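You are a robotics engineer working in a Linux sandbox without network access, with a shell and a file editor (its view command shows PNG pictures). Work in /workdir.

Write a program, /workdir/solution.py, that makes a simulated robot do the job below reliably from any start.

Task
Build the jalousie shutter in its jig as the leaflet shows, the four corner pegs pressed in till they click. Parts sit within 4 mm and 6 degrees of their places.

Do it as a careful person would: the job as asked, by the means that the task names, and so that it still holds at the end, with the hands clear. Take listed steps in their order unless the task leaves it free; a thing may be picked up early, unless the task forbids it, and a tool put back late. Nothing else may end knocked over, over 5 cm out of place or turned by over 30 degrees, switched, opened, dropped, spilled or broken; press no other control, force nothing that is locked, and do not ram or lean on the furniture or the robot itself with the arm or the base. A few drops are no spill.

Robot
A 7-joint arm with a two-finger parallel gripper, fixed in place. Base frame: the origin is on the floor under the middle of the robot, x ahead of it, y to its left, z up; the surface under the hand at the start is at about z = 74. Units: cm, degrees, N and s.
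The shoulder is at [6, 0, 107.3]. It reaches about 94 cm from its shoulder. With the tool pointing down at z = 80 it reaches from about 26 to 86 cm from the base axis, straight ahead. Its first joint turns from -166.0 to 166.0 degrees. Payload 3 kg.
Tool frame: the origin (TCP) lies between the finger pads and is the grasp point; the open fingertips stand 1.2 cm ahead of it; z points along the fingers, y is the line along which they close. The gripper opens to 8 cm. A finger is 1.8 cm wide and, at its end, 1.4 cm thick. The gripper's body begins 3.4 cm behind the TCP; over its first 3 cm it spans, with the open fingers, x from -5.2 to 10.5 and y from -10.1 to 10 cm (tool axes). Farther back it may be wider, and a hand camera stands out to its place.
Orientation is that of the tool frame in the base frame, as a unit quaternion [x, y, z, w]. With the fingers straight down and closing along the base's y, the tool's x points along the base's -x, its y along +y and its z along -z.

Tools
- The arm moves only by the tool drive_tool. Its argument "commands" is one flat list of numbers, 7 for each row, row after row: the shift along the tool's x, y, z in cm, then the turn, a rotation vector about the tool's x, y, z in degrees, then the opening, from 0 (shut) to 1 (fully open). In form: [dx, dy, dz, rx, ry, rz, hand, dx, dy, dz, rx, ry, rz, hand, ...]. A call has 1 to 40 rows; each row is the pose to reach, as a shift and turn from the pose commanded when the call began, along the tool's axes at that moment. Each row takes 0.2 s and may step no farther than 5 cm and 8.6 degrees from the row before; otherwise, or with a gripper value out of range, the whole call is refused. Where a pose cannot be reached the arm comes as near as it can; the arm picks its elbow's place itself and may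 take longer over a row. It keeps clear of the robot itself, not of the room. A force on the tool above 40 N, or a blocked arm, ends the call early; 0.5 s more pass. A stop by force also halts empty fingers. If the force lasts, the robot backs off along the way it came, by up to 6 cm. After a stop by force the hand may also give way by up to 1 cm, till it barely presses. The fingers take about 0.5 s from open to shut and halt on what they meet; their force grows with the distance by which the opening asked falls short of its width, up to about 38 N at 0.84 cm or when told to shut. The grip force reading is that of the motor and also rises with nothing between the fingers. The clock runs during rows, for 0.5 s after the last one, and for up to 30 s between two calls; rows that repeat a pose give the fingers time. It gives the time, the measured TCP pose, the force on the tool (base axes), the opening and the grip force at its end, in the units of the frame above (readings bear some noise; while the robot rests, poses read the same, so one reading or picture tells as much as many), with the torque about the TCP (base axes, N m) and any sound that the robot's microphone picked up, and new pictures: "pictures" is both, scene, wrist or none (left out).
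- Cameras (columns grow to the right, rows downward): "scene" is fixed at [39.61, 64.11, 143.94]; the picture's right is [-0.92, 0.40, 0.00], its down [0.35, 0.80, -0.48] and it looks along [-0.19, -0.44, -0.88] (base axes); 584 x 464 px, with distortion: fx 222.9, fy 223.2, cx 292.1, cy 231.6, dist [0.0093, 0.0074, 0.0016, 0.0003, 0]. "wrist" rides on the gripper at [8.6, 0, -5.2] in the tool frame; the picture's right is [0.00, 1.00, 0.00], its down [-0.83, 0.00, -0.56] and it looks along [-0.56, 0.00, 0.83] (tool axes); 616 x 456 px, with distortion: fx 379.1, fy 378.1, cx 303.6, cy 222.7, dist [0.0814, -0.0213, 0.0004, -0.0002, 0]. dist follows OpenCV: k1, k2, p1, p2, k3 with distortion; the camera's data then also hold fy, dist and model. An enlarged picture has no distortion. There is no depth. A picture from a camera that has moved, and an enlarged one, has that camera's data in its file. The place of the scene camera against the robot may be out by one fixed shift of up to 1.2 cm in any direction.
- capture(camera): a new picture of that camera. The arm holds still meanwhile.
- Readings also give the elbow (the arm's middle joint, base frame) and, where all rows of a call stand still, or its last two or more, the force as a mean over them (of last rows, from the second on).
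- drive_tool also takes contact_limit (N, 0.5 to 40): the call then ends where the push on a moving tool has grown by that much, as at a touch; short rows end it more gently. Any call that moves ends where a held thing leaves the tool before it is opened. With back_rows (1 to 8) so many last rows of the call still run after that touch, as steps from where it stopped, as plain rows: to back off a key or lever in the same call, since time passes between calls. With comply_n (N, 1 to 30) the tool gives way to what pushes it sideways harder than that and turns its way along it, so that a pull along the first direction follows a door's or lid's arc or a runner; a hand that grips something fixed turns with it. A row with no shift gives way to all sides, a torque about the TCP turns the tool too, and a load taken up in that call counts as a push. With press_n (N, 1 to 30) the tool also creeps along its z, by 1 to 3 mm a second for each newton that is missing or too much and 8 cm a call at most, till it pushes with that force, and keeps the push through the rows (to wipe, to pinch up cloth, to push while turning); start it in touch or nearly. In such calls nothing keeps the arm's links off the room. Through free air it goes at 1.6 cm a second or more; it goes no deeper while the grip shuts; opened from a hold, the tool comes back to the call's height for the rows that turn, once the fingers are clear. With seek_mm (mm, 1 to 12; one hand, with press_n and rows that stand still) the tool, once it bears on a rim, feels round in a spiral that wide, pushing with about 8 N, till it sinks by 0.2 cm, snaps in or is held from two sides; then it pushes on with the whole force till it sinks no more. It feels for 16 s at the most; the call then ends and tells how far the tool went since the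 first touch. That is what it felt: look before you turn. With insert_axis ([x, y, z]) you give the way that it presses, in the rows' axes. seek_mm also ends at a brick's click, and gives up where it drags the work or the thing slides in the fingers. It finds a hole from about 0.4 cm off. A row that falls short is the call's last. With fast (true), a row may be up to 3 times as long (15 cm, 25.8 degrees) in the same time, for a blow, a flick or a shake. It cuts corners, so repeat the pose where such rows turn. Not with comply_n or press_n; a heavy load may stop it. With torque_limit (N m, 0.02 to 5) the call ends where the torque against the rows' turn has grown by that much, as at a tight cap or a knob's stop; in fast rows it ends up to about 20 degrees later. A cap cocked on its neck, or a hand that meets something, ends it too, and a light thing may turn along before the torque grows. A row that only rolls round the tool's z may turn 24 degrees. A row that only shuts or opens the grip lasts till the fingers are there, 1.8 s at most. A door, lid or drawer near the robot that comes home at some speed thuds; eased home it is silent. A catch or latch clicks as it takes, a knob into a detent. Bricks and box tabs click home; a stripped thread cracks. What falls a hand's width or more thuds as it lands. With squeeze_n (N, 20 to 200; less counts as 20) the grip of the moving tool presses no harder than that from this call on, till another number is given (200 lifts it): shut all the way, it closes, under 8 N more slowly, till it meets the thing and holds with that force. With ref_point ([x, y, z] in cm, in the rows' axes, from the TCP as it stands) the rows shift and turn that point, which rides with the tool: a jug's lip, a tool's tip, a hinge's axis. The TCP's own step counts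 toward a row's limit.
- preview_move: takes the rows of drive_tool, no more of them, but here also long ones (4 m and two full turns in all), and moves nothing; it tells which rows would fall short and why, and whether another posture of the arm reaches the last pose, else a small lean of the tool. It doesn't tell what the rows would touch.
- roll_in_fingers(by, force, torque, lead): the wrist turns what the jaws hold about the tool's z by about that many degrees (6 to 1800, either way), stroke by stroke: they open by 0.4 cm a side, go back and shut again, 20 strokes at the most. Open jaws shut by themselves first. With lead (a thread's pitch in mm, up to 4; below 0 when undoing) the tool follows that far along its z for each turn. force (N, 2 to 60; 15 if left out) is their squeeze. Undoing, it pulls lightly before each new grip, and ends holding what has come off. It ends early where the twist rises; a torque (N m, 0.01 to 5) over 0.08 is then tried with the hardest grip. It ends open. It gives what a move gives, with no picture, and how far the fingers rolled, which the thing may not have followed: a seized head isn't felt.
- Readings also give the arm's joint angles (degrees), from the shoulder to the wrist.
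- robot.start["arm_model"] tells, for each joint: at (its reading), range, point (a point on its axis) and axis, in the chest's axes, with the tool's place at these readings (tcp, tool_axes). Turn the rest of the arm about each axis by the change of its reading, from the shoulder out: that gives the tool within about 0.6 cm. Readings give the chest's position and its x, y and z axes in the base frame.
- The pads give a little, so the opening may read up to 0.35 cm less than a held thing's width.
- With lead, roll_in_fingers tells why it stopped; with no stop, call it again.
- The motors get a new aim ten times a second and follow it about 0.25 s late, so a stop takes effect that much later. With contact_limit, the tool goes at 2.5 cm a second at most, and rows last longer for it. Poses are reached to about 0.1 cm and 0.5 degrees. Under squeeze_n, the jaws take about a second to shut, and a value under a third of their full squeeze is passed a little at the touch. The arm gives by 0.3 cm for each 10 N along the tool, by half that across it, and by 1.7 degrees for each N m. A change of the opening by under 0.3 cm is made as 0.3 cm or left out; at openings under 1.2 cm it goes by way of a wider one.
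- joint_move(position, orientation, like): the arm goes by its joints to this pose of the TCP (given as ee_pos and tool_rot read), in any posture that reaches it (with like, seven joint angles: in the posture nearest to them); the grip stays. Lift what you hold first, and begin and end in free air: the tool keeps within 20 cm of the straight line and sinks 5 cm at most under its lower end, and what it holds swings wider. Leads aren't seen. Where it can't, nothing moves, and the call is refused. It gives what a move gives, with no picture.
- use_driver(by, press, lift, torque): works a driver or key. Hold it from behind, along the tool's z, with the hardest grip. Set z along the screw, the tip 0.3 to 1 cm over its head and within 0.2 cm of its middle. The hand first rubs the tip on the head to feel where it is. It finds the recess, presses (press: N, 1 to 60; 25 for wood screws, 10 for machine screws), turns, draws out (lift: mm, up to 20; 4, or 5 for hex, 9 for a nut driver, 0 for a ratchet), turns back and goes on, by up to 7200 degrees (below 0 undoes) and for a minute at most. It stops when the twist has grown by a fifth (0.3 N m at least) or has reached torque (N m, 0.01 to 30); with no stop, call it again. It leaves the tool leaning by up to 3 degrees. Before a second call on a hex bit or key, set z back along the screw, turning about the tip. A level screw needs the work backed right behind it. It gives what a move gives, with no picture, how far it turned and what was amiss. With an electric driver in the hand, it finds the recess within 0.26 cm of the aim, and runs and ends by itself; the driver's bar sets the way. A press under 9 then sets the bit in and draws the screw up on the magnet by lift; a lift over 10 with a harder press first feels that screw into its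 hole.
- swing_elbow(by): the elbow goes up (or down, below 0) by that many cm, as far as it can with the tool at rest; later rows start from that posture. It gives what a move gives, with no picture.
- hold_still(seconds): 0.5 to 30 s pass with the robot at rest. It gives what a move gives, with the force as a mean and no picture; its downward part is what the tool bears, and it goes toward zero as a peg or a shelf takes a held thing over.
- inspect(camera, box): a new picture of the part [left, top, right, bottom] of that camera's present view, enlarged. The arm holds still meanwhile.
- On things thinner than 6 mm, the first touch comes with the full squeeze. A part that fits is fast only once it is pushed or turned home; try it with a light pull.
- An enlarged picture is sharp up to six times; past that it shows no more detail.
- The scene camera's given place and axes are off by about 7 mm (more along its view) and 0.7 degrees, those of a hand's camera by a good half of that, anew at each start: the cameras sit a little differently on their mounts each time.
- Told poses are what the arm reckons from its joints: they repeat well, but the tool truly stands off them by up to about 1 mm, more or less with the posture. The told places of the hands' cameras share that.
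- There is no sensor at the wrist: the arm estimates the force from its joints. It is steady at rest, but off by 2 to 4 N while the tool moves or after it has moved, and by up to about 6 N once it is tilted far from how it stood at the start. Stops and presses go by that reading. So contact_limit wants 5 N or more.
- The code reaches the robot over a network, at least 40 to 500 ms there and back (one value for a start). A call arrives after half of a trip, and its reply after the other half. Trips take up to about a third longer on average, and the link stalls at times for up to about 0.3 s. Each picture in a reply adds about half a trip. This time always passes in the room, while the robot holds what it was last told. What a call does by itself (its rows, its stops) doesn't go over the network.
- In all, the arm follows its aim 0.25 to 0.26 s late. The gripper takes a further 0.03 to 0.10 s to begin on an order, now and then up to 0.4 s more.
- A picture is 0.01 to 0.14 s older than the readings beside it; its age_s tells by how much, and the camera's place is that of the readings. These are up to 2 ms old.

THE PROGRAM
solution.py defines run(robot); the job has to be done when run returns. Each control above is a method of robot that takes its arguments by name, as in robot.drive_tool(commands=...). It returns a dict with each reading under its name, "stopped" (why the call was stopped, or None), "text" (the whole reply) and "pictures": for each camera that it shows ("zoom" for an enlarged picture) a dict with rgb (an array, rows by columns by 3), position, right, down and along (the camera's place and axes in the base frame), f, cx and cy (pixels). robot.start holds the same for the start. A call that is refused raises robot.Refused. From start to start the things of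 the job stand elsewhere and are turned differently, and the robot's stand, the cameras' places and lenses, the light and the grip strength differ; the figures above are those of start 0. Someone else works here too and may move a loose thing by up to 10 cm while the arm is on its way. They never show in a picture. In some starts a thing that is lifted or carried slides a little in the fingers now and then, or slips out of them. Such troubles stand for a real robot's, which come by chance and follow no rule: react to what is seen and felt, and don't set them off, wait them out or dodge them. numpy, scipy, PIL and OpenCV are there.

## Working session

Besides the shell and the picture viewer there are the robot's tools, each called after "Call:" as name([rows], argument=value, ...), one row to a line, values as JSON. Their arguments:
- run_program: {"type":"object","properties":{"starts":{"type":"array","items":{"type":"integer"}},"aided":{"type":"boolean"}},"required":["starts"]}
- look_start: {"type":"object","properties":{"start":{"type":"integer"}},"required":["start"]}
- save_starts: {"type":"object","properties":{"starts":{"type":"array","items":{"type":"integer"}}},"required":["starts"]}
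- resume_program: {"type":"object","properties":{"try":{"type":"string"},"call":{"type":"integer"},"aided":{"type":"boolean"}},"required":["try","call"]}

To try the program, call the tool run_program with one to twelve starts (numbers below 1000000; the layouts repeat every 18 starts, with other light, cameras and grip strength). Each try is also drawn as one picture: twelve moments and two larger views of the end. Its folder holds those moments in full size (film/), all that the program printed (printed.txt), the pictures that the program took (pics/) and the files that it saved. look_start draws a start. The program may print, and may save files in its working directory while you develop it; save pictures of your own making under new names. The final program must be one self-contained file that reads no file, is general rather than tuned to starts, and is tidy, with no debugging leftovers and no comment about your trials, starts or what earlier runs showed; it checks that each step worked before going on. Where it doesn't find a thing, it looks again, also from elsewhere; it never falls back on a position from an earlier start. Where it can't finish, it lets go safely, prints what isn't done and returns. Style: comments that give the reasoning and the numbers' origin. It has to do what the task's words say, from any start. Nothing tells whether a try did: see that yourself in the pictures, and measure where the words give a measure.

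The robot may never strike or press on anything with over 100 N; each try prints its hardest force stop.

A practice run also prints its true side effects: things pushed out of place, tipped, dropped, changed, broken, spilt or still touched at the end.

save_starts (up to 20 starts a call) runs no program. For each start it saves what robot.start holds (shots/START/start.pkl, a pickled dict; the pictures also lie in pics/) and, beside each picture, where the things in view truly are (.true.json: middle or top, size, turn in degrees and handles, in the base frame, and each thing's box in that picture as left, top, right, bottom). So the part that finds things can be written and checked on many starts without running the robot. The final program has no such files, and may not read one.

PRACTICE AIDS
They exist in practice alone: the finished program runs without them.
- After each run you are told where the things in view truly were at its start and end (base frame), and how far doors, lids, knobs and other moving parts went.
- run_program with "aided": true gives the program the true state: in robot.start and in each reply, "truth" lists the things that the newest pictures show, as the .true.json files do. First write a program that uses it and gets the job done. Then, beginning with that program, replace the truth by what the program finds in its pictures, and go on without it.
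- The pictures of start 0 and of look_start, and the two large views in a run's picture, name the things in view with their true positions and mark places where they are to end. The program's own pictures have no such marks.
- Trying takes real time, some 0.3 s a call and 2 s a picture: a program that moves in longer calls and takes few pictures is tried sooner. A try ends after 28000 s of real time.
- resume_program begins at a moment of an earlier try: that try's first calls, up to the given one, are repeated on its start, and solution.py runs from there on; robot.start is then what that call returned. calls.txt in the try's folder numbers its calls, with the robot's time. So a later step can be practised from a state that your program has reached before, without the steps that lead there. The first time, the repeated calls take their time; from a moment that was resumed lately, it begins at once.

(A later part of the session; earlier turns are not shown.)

```bash
cd /workdir; cat dev/lib.py dev/g.py dev/cal.py; cat src_v1/d_job.py | head -130; ls runs/020_start2 | head -100
```

```text
import sys, glob, json, pickle, time
sys.path.insert(0,'/workdir/dev')
from vis import load, save, grid
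exec(''.join(open(f).read() for f in sorted(glob.glob('/workdir/src/*.py'))),globals())
np.set_printoptions(precision=2,suppress=True,linewidth=160)
def overlay(view,items,s=1.5,others=()):
    im=cv2.resize(view.rgb,None,fx=s,fy=s,interpolation=cv2.INTER_CUBIC)
    for shape,pose in items:
        e=view.visible(shape,pose,others)
        if not len(e): continue
        _,_,m,f,sc=view.match(e,pose,0.03); good=f&(abs(m)<0.9+0.03*sc)
        for u,g in zip(view.project(apply(pose,e[:,:3]))[0],good):
            u=(u+0.5)*s-0.5; cv2.circle(im,(int(round(u[0])),int(round(u[1]))),1,(0,255,0) if g else (255,0,255),-1)
    return im
def xyy(p): return np.r_[p[:3,3],bearing(p[:3,0])]
def loadv(f):
    d=pickle.load(open(f,'rb')); t=d['told']
    pic=dict(rgb=cv2.imdecode(d['rgb'],1),position=t[:3,3],right=t[:3,0],down=t[:3,1],along=t[:3,2],f=d['focal'][0],fy=d['focal'][1],cx=d['centre'][0],cy=d['centre'][1],dist=d['dist'])
    v=View(pic,inv(t)@d['pose']); v.tool,v.opening=d['tool'],d['opening']; v.things=d['things']; v.name=f
    return v
def dbg(*a,**k): print(*a)
def show(*a): pass
import sys,glob; sys.path.insert(0,'/workdir/dev')
from vis import *
# usage: g.py cols width RUN[:start]/id-or-glob ...   (RUN sticks)
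n=int(sys.argv[1]); w=int(sys.argv[2]); ims=[]
for a in sys.argv[3:]:
    if '@' in a:
        r,a=a.split('@'); r,_,s=r.partition(':'); d=glob.glob(f'/workdir/runs/{r}_start{s or "*"}')[0]
    fs=sorted(glob.glob(f'{d}/o{int(a):03d}_*.jpg')) if a.isdigit() else sorted(glob.glob(f'{d}/{a}'))
    for f in fs:
        im=cv2.resize(cv2.imread(f)[:,:,::-1],(w,w*456//616),interpolation=cv2.INTER_AREA)
        cv2.putText(im,d.split('/')[-1]+' '+f.split('/')[-1],(4,14),0,0.45,(255,255,0),1); ims.append(im)
save('/workdir/v/a.png',grid(ims,n))
from lib import *
ims=[]
for s in sys.argv[1:]:
    d=f'/workdir/runs/020_start{s}'
    fs=sorted(glob.glob(d+'/pics/*_wrist.png'))[1:9]
    vs=[View(load(f)) for f in fs]
    print([ (f[-13:-10],v.told[:3,3].round(0).tolist()) for f,v in zip(fs,vs)])
    vs=vs[:7]
    c=(41,55.2) if s!='4' else (68,10)
    p=search(vs[0],JIG,shift(z=75),c,4,step=0.7,count=2)[0][1]
    t=time.time(); m,j=calibrate(vs,p); print(xyy(p),xyy(j),time.time()-t)
    if s=='3': ims=[overlay(v,[(JIG,j)],1) for v in vs]
save('/workdir/v/a.png',grid(ims,3))
# ---------------------------------------------------------------------------------------------
# The bench: what lies where
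# ---------------------------------------------------------------------------------------------

TABLE = 74.0
TALLEST = 6.2            # over the table: the pegs in their block, and the tallest thing at the start
SURE = 0.7               # true finds have a quality of about 0.9 and more, false ones under 0.65


class Bench:
    def __init__(self, arm):
        self.arm = arm
        self.jig, self.built, self.loose = None, [], []
        self.seats = {SLAT: list(RACK_SEATS), PEG: list(BLOCK_SEATS)}
        self.stock = {RAIL: 2, STILES[0]: 2, STRIP: 2, SLAT: 0, PEG: 0}      # on the table, not in holders

    @property
    def fixed(self):
        return [self.jig, *self.built]

    @property
    def table(self):
        return self.jig.pose[2, 3] - PLATE

    @property
    def clear(self):
        """The TCP's height at which the empty hand passes over everything."""
        return self.table + TALLEST + 3.5

    def besides(self, *things):
        return [thing for thing in self.fixed + self.loose if thing not in things]

    def look(self, pose):
        self.arm.asked = FULL_OPENING
        self.arm.travel(pose, self.clear, picture=True)
        view = self.arm.view()
        self.arm.straighten()
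        return view

    def look_at(self, point, distance, headings, leans=range(-25, 35, 5)):
        """Looks at a point of the jig's frame, as steeply as the arm can; headings are the jig's too."""
        for lean, heading in itertools.product(leans, headings):
            pose = self.jig.pose @ facing_down(heading, lean)
            pose[:3, 3] = apply(self.jig.pose, point) - pose[:3, :3] @ apply(CAMERA, distance * Z)
            if self.arm.reaches(pose):
                return self.look(pose)
        return self.look(self.arm.aim)

    def find_jig(self):
        scene = View(self.arm.robot.start['pictures']['scene'])
        pose = search(scene, JIG, shift(z=TABLE + PLATE), (40, 20), 80, step=1.5, count=3)[0][1]
        if pose[:2, 1] @ (pose[:2, 3] - self.arm.shoulder[:2]) < 0:
            pose = pose @ turn(z=180)
        self.jig = Thing(JIG, at_height(pose, TABLE + PLATE))
        views = [self.look_at((0, 0, 0), 36, [90])]
        pose = search(views[0], JIG, shift(z=TABLE + PLATE), pose[:3, 3], 4, step=0.7, count=2)[0][1]
        self.jig.pose = pose if pose[:3, 0] @ self.jig.pose[:3, 0] > 0 else pose @ turn(z=180)
        views.append(self.look_at((30, 0, 0), 42, [80]))
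        views.append(self.look_at((0, -3, 0), 35, [90], [15, 5]))
        for heading in (60, 160, 260):
            views.append(self.look(self.jig.pose @ shift(0, -4, 24) @ facing_down(heading)))
        views.append(self.look_at((-29, 0, 0), 44, [270]))
        self.arm.mount, self.jig.pose = calibrate(views, self.jig.pose)
        dbg('mount', offset(np.eye(4), self.arm.mount), 'jig', xyy(self.jig.pose))  #DBG
        for view in views:
            view.pose, view.tool = view.told @ self.arm.mount, view.told @ inv(CAMERA)
        for view in (views[1], views[6], views[0], views[5]):
            self.survey(view)

    def missing(self):
        """(shape, height of its origin over the table, number) of what isn't found yet."""
        wanted = [(holder_shape(part, seats), 0.0, 1) for part, seats in self.seats.items() if seats]
        wanted += [(shape, shape.size[2] / 2, count) for shape, count in self.stock.items()]
        wanted = [(shape, rest, count - len(self.known(shape.name))) for shape, rest, count in wanted]
        return [item for item in wanted if item[2] > 0]

    def known(self, name):
        return [thing for thing in self.loose if thing.shape.name == name]

    def track(self, thing, view, others):
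        """Fits the thing anew near its last place, and tells whether it is there."""
        pose = refine([view], thing.shape, thing.pose, [0.5, 0.5, 0.1, 0.2, 0.2, 2], others,
                      (0.4, 0.3, 0.2, 0.1, 0.05, 0, 0))
        score = quality(view, thing.shape, pose, others)
        dbg('track', thing.shape.name, offset(thing.pose, pose), round(score, 2))  #DBG
        if score > SURE:
            thing.pose = pose
        return score > SURE

    def survey(self, view):
        """Forgets the loose things that this view shows to be gone, and looks for all missing ones."""
        for thing in list(self.loose):
            others = self.besides(thing)
            if shown(view, thing.shape, thing.pose, others) > 0.8 and not self.track(thing, view, others):
                self.loose.remove(thing)
        for shape, rest, count in self.missing():
            hits = search(view, shape, shift(z=self.table + rest), self.jig.pose[:3, 3], 75, others=self.besides())
            dbg('search', shape.name, [(round(q, 2), xyy(inv(self.jig.pose) @ p).round(1).tolist()) for q, p in hits if q > 0.5])  #DBG
            for score, pose in hits:
                thing, others = Thing(shape, pose), self.besides()
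                if count and score > SURE and shown(view, shape, pose, others) > 0.8 and not overlaps(thing, others):
                    thing = slotted(thing, [view]) if shape is STILES[0] else thing
                    if thing:
                        self.loose.append(thing)
                        count -= 1
        show('survey', view, self.loose)  #DBG

    def look_around(self, pose):
        self.survey(self.look_at((inv(self.jig.pose) @ pose)[:3, 3] * (1, 1, 0), 44, [90, 270]))

    def find(self, name):
        """The loose thing of this name that lies nearest to the jig."""
        for x, y in itertools.product((0, 30, -30, 48, -48), (-12, 8)):
            if not self.known(name):
                self.look_around(self.jig.pose @ shift(x, y))
        if not self.known(name):
            raise Mishap(f'no {name} is to be seen')
        return min(self.known(name), key=lambda thing: norm(thing.pose[:3, 3] - self.jig.pose[:3, 3]))


calls.txt
film
film.png
log.txt
o001_survey.jpg
o001_survey.pkl
o002_survey.jpg
o002_survey.pkl
o003_survey.jpg
o003_survey.pkl
o004_survey.jpg
o004_survey.pkl
o005_close.jpg
o005_close.pkl
o006_held.jpg
o006_held.pkl
o007_held.jpg
o007_held.pkl
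o008_hover.jpg
o008_hover.pkl
o009_down.jpg
o009_down.pkl
o010_check.jpg
o010_check.pkl
o011_close.jpg
o011_close.pkl
o012_held.jpg
o012_held.pkl
o013_held.jpg
o013_held.pkl
o014_hover.jpg
o014_hover.pkl
o015_down.jpg
o015_down.pkl
o016_check.jpg
o016_check.pkl
o017_close.jpg
o017_close.pkl
o018_survey.jpg
o018_survey.pkl
o019_close.jpg
o019_close.pkl
o020_held.jpg
o020_held.pkl
o021_held.jpg
o021_held.pkl
o022_hover.jpg
o022_hover.pkl
o023_down.jpg
o023_down.pkl
o024_check.jpg
o024_check.pkl
o025_close.jpg
o025_close.pkl
o026_held.jpg
o026_held.pkl
o027_held.jpg
o027_held.pkl
o028_hover.jpg
o028_hover.pkl
o029_down.jpg
o029_down.pkl
o030_check.jpg
o030_check.pkl
o031_close.jpg
o031_close.pkl
o032_slatzoom.jpg
o032_slatzoom.pkl
o033_held.jpg
o033_held.pkl
o034_slatzoom.jpg
o034_slatzoom.pkl
o035_held.jpg
o035_held.pkl
o036_hover.jpg
o036_hover.pkl
o037_in.jpg
o037_in.pkl
o038_slat.jpg
o038_slat.pkl
o039_close.jpg
o039_close.pkl
o040_slatzoom.jpg
o040_slatzoom.pkl
o041_held.jpg
o041_held.pkl
o042_slatzoom.jpg
o042_slatzoom.pkl
o043_held.jpg
o043_held.pkl
o044_hover.jpg
o044_hover.pkl
o045_in.jpg
o045_in.pkl
o046_slat.jpg
o046_slat.pkl
o047_close.jpg
o047_close.pkl
o048_slatzoom.jpg
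o048_slatzoom.pkl
```

View /workdir/start0/pics/000_scene.png

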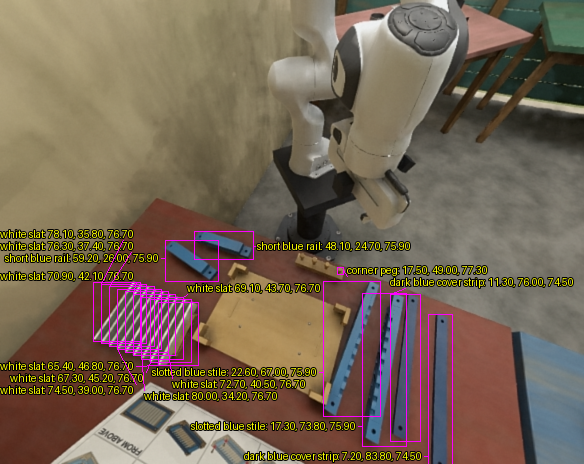

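View /workdir/runs/020_start2/film.png

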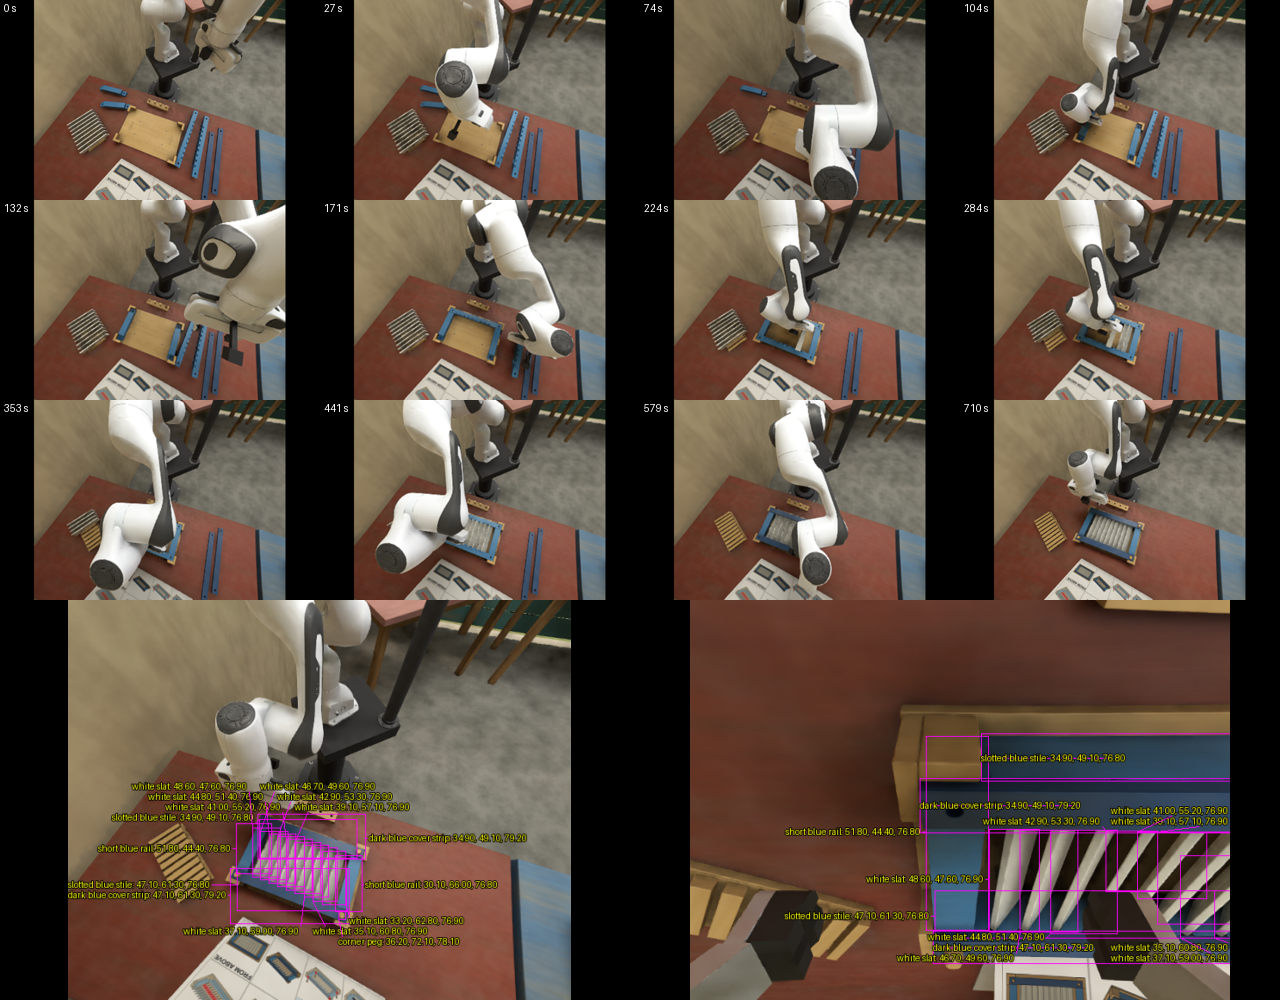

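```bash
cd /workdir; cat runs/020_start2/printed.txt | head -80; sed -n '/=== step 0/,/=== step 1 /p' runs/020_start2/log.txt | cut -c1-260; sed -n '/=== step 8/,/=== step 9 /p' runs/020_start2/log.txt | cut -c1-260;  sed -n '/=== step 15/,/=== step 16 /p' runs/020_start2/log.txt | cut -c1-260
```

```text
mishap a part slipped out of the fingers
slat check [-0.    0.1   0.2   0.39  0.    0.01] 0.69
push 0.808730174598837
slat check [ 0.01  0.1   0.2   0.39 -0.03  0.01] 0.74
push 0.8445162309646236
in hand cover strip [-0.   -0.01 -0.29 -0.    1.76 -0.06] 0.98
in hand cover strip [ 0.01 -0.01  0.09  0.   -0.2   0.1 ] 0.69
in hand cover strip [-0.05 -0.02 -0.64 -0.    3.97 -0.12] 0.67
peg 0.18 [-2.3, -2.1, 4.3]
press 22 [-0.05 -0.13 -0.09  0.24 -1.78  0.17] [-1.2, -4.9, 14.4] True
peg check [ 0.   -0.01  0.11  0.    0.   -0.  ] 0.8974358974358975
in hand peg [-0.   -0.    0.    0.01 -0.    0.  ] 0.74
peg 0.3 [-1.5, -2.0, 5.1]
press 22 [-0.11  0.03  0.05  0.19 -0.1  -0.11] [-5.3, -3.0, 17.1] True
peg check [ 0.    0.03 -0.06 -0.    0.    0.  ] 0.8974358974358975
peg 0.21 [-1.5, -0.9, 3.7]
press 22 [-0.14  0.   -0.07  0.4   0.22 -0.09] [-2.5, -4.1, 18.2] True
peg check [ 0.   -0.02 -0.02  0.   -0.   -0.  ] 0.9736842105263158
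peg 2.45 [-0.5, 0.0, 3.4]
press 22 [-0.07  0.03  1.32  0.   -0.01 -0.18] [-3.8, -2.3, 22.5] False
press 26 [-0.12  0.02  1.32 -0.04  0.1  -0.33] [-4.3, -3.0, 24.6] False
press 30 [-0.14  0.02  1.32  0.   -0.   -0.33] [-6.0, -4.3, 29.5] False
peg check [ 0.    0.    0.25 -0.    0.    0.  ] 0.05608974358974359
=== step 0 rail 31.2
plan rail [   0.      2.5     0.      0.3  -120.77   25.67]
  t=45.0 [57.89 27.35 82.01] miss [-0.07  0.03  0.08  0.16 -0.28  0.06] F [-0.5, 0.3, 0.9] op 4.39 0.0 j [  31   29   -3  119    2   32 -122] {'pictures': 'wrist'}  
track rail [ 0.09  0.01  0.01 -0.01 -0.    0.1 ] 1.0
  [ o005_close ]
  t=46.9 [57.7  27.39 81.38] miss [ 0.02 -0.03  0.05 -0.    0.36 -0.03] F [-0.6, 0.9, 0.9] op 4.39 0.1 j [  30   30   -2  119    3   31 -123] {}  
  t=50.1 [57.71 27.44 76.93] miss [ 0.04  0.02  0.02 -0.    0.36 -0.14] F [-1.7, -0.2, -0.4] op 4.39 0.1 j [  31   36   -3  118    4   27 -124] {'contact_limit': 6.0}  
  t=51.4 [57.71 27.43 76.92] miss [ 0.02  0.    0.01 -0.    0.25 -0.1 ] F [-2.3, -0.8, 0.9] op 3.38 31.1 j [  31   36   -2  118    4   27 -124] {}  
  t=53.9 [57.68 27.39 84.17] miss [ 0.04 -0.04  0.04 -0.05 -0.22 -0.03] F [-0.6, -0.5, -0.8] op 3.38 30.8 j [  31   26   -3  120    2   34 -122] {'pictures': 'wrist'}  
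tight [ 0.04 -0.03  0.   -0.04  0.01  0.12] 0.75
in hand rail [ 0.03 -0.03  0.04 -0.03  0.46  0.14] 0.83
  [ o006_held ]
  t=59.4 [30.98 58.26 84.07] miss [-0.01  0.01  0.02  0.21 -0.22 -0.2 ] F [-0.6, -0.4, -1.4] op 3.38 30.9 j [ 82  34 -16 108  14  39  13] {'pictures': 'wrist'}  
tight [-0.01  0.   -0.    0.02 -0.01 -0.02] 1.0
in hand rail [-0.01  0.    0.02  0.02 -0.18 -0.01] 1.0
  [ o007_held ]
register [-0.05  0.05 -0.03  0.05  0.01  0.11]
  [ o008_hover ]
  t=62.0 [28.61 63.84 83.61] miss [-0.07  0.04  0.03 -0.04  0.05  0.11] F [-0.7, -0.5, -1.7] op 3.38 30.4 j [ 81  42 -13  92  14  51  17] {}  
  t=68.9 [28.42 64.32 77.84] miss [ 0.01 -0.02  0.1  -0.    0.03  0.07] F [0.0, 0.1, -0.3] op 3.38 30.8 j [ 83  48 -13  94  15  40  17] {'contact_limit': 20, 'pictures': 'wrist'}  
down [ 0.    0.01  0.04 -0.09 -0.46 -0.03] [0.0, 0.2, -0.1]
  [ o009_down ]
  t=70.3 [28.42 64.33 77.85] miss [ 0.01 -0.02  0.08  0.04 -0.08  0.05] F [-0.6, 0.6, 0.2] op 4.37 0.1 j [ 83  48 -13  94  15  40  17] {}  
  t=71.8 [28.38 64.31 80.8 ] miss [-0.03 -0.03  0.    0.03 -0.06  0.03] F [-0.1, -0.3, -0.5] op 4.37 0.1 j [ 83  44 -14  95  14  42  18] {}  
  t=74.0 [29.98 65.7  95.11] miss [-0.02  0.02 -0.05 -0.02  0.45 -0.04] F [-2.9, -0.6, -0.3] op 7.97 0.0 j [ 75  48 -12  62  16  90  18] {'pictures': 'wrist'}  
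check rail [ 0.03  0.07 -0.07 -0.25 -0.14  0.02] 1.0
  [ o010_check ]
=== step 1 rail 74.0
=== step 8 slat 324.6
plan slat [ 0.    2.    0.    0.2  15.86 10.55]
  t=329.6 [72.35 36.98 81.94] miss [-0.08  0.04  0.01 -0.1   0.09 -0.19] F [-0.5, 0.4, 0.6] op 0.94 0.1 j [29 56  0 69  0 55 16] {'pictures': 'wrist'}  
track rack [-0.01  0.01 -0.01  0.01 -0.03  0.08] 1.0
track slat [-0.02  0.    0.04  0.    0.02  0.05] 1.0
  [ o063_close ]
  t=331.5 [72.44 37.03 81.32] miss [ 0.05  0.02 -0.01 -0.11 -0.04 -0.09] F [-1.4, 0.3, 0.4] op 0.94 0.1 j [29 57  0 68  0 55 16] {}  
  t=334.2 [72.46 37.03 77.97] miss [ 0.06  0.03  0.02 -0.12  0.08 -0.09] F [-0.1, -0.2, 0.7] op 0.94 0.0 j [29 61  0 66  0 52 16] {'contact_limit': 6.0}  
  t=335.4 [72.46 37.03 77.97] miss [ 0.05  0.02  0.02 -0.07 -0.06 -0.06] F [0.0, -0.4, 0.7] op 0.56 31.3 j [29 61  0 66  0 52 16] {}  
  t=337.7 [72.43 36.99 84.26] miss [ 0.03  0.06 -0.01 -0.11 -0.04 -0.09] F [0.2, -1.3, -0.7] op 0.56 30.8 j [29 54  0 69  0 57 16] {'pictures': 'wrist'}  
tight [-0.03 -0.02  0.    0.03  0.    0.01] 1.0
zoom {'position': array([64.05, 35.03, 89.53]), 'right': array([-0.23,  0.97, -0.  ]), 'down': array([0.8 , 0.19, 0.57]), 'along': array([ 0.55,  0.13, -0.82]), 'f': 650.7, 'cx': 312.9, 'cy': 64.7, 'age_s': 0.026, 'rgb': (456, 616, 3)}
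  [ o064_slatzoom ]
in hand slat [-0.03 -0.02  0.    0.03  0.    0.01] 1.0
  [ o065_held ]
slat 4 3.2 33
  t=343.2 [43.42 50.05 83.96] miss [-0.04  0.01  0.05  0.13 -0.15  0.12] F [-0.3, -0.3, 1.0] op 0.56 31.1 j [ 19  38  30 110  24  39 -21] {'pictures': 'wrist'}  
tight [-0.01  0.    0.    0.01  0.   -0.01] 0.99
zoom {'position': array([39.4 , 41.93, 88.4 ]), 'right': array([-0.6 ,  0.59,  0.54]), 'down': array([0.8 , 0.37, 0.47]), 'along': array([ 0.08,  0.72, -0.69]), 'f': 650.7, 'cx': 312.9, 'cy': 64.7, 'age_s': 0.054, 'rgb': (456, 616, 3)}
  [ o066_slatzoom ]
in hand slat [-0.01  0.    0.    0.01  0.   -0.01] 0.99
  [ o067_held ]
register [ 0.04  0.16  0.01  0.14 -0.    0.08]
  [ o068_hover ]
  t=345.4 [42.04 51.26 81.95] miss [-0.06 -0.05 -0.   -0.05  0.25  0.05] F [-1.1, 1.3, 0.2] op 0.56 31.1 j [ 21  40  30 111  24  36 -20] {}  
  t=347.5 [41.42 51.99 80.55] miss [ 0.01  0.02  0.   -0.05  0.25  0.05] F [-1.0, 0.8, 0.2] op 0.56 31.3 j [ 22  42  30 110  24  34 -20] {'contact_limit': 15}  
short [ 0.01  0.02  0.   -0.05  0.25  0.05] [-1.0, 0.8, 0.2]
  [ o069_in ]
  t=348.9 [41.41 51.99 80.56] miss [ 0.    0.    0.01 -0.04  0.18  0.04] F [-0.9, 1.2, 0.5] op 1.94 0.1 j [ 22  42  30 110  24  34 -20] {}  
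  t=350.3 [42.49 50.81 83.13] miss [-0.05 -0.05  0.03 -0.03  0.12  0.03] F [-1.4, 0.4, 0.4] op 1.94 0.0 j [ 20  38  30 111  24  37 -20] {}  
  t=353.4 [42.21 56.3  93.31] miss [ 0.03  0.06  0.02 -0.1   0.1   0.02] F [-3.1, 0.1, -0.5] op 7.96 0.1 j [47 48 15 65 -5 92 15] {'pictures': 'wrist'}  
slat check [ 0.    0.01  0.01 -0.93  0.13 -0.  ] 1.0
  [ o070_slat ]
=== step 9 slat 353.4
=== step 15 peg 562.1
plan peg [  0.     0.     4.     0.3  -64.56 -67.87]
  t=566.1 [25.43 45.47 81.94] miss [-0.08 -0.05  0.02  0.11 -0.15  0.11] F [0.0, 0.5, -0.1] op 2.36 0.1 j [ 33  22  30 139 -18  22 -54] {'pictures': 'wrist'}  
track block [ 0.04  0.02  0.03 -0.04  0.01  0.18] 0.85
track peg [ 0.04 -0.   -0.   -0.02 -0.    0.03] 0.92
  [ o117_close ]
  t=568.0 [25.33 45.65 81.37] miss [ 0.04  0.04  0.04  0.2  -0.04 -0.  ] F [-0.1, -0.3, 1.5] op 2.36 0.1 j [ 34  23  29 138 -19  22 -53] {}  
  t=570.7 [25.32 45.58 78.13] miss [-0.   -0.02  0.04  0.2  -0.04 -0.  ] F [0.2, 0.5, 1.1] op 2.36 0.0 j [ 38  28  24 137 -24  18 -50] {'contact_limit': 6.0}  
  t=572.0 [25.32 45.57 78.13] miss [-0.01 -0.02  0.03  0.14 -0.03 -0.  ] F [0.4, 0.7, 1.3] op 0.74 31.2 j [ 38  28  24 137 -24  18 -50] {}  
  t=574.2 [25.29 45.56 84.87] miss [-0.   -0.05 -0.02  0.2  -0.04 -0.  ] F [0.3, 1.1, -0.1] op 0.74 31.1 j [ 30  17  34 139 -14  26 -56] {'pictures': 'wrist'}  
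tight [-0.05 -0.02 -0.    0.01 -0.   -0.  ] 1.0
zoom {'position': array([31.34, 38.9 , 89.53]), 'right': array([-0.75, -0.66, -0.  ]), 'down': array([-0.52,  0.59,  0.62]), 'along': array([-0.41,  0.46, -0.79]), 'f': 890.0, 'cx': 317.1, 'cy': -72.8, 'age_s': 0.027, 'rgb': (456, 616, 3)}
  [ o118_pegzoom ]
in hand peg [-0.05 -0.02 -0.    0.01 -0.   -0.  ] 1.0
  [ o119_held ]
  t=579.4 [36.31 72.09 85.04] miss [ 0.01 -0.05  0.04 -0.29  0.15 -0.07] F [-0.5, 0.1, 0.6] op 0.74 31.2 j [ 52  61  24  61 -20  60 -61] {'pictures': 'wrist'}  
tight [-0.01 -0.   -0.   -0.   -0.   -0.  ] 1.0
zoom {'position': array([42.73, 65.73, 89.7 ]), 'right': array([-0.71, -0.71, -0.01]), 'down': array([-0.56,  0.55,  0.62]), 'along': array([-0.43,  0.44, -0.79]), 'f': 890.0, 'cx': 317.1, 'cy': -71.7, 'age_s': 0.042, 'rgb': (456, 616, 3)}
  [ o120_pegzoom ]
in hand peg [-0.01 -0.   -0.   -0.   -0.   -0.  ] 1.0
  [ o121_held ]
register [ 0.01  0.07 -0.12  0.05 -0.03  0.03]
  [ o122_hover ]
  t=581.6 [36.35 72.16 83.82] miss [ 0.04 -0.01  0.04  0.4   0.3  -0.03] F [-0.5, 1.0, 0.5] op 0.74 31.7 j [ 52  63  24  59 -20  61 -61] {}  
  t=583.9 [36.37 72.15 81.41] miss [ 0.03 -0.    0.18  0.4   0.3  -0.03] F [-2.3, -2.1, 4.3] op 0.74 31.7 j [ 53  65  24  58 -20  59 -61] {'contact_limit': 10}  
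peg 0.18 [-2.3, -2.1, 4.3]
  [ o123_in ]
  t=585.3 [36.36 72.15 81.21] miss [ 0.02 -0.01 -0.07  0.11 -0.21 -0.02] F [-0.6, -0.3, 0.3] op 2.63 0.0 j [ 53  65  24  58 -21  59 -61] {}  
  t=587.2 [36.3  72.15 85.74] miss [ 0.06 -0.05 -0.02  0.08 -0.15 -0.01] F [-0.5, 0.3, 0.6] op 2.63 0.1 j [ 52  61  24  59 -20  62 -61] {'pictures': 'wrist'}  
standing [-0.   0.   2.3 -0.  -0.   0. ] 0.2571428571428571
  [ o124_peg ]
  t=588.7 [36.31 72.15 85.74] miss [ 0.03 -0.03 -0.02  0.05 -0.1  -0.01] F [-0.4, 0.0, 0.4] op 0.0 22.7 j [ 52  61  24  59 -20  62 -61] {}  
  t=590.6 [36.4  72.25 84.3 ] miss [ 0.19  0.06  2.08  0.12  1.76 -0.13] F [0.1, -0.1, 1.7] op 0.0 22.5 j [ 54  63  23  57 -21  63 -60] {'contact_limit': 6} stopped in row 7: the force on the tool changed by as much as was asked; the commanded pose now lies on
touch 2.0864641279884166 [0.1, -0.1, 1.7]
  t=593.3 [36.5  72.25 82.3 ] miss [-0.13  0.06 -2.   -0.36  0.03 -0.04] F [-1.2, -4.9, 14.4] op 0.0 22.8 j [ 54  65  23  56 -22  62 -60] {'press_n': 22}  ['heard: snap']
press 22 [-0.05 -0.13 -0.09  0.24 -1.78  0.17] [-1.2, -4.9, 14.4] True
  t=594.8 [36.33 72.26 84.42] miss [ 0.1  -0.11 -0.88  0.3   0.12 -0.11] F [0.9, 1.1, -0.5] op 0.0 22.1 j [ 54  63  23  57 -21  63 -60] {}  
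  t=596.2 [38.7  69.79 87.59] miss [-0.04  0.02  0.12 -0.19 -0.29  0.24] F [-0.4, 0.1, 1.0] op 7.99 0.0 j [ 45  56  28  69 -16  57 -65] {'pictures': 'wrist'}  
  t=597.5 [38.66 69.82 87.6 ] miss [ 0.03  0.    0.08 -0.14 -0.2   0.17] F [0.5, 0.2, 0.6] op 7.99 0.1 j [ 50  54  19  69  -8  56 -69] {'swing': 1}  ['out of reach, approached as far as the arm can: row 1']
peg check [ 0.   -0.01  0.11  0.    0.   -0.  ] 0.8974358974358975
  [ o125_peg ]
=== step 16 peg 597.5
```

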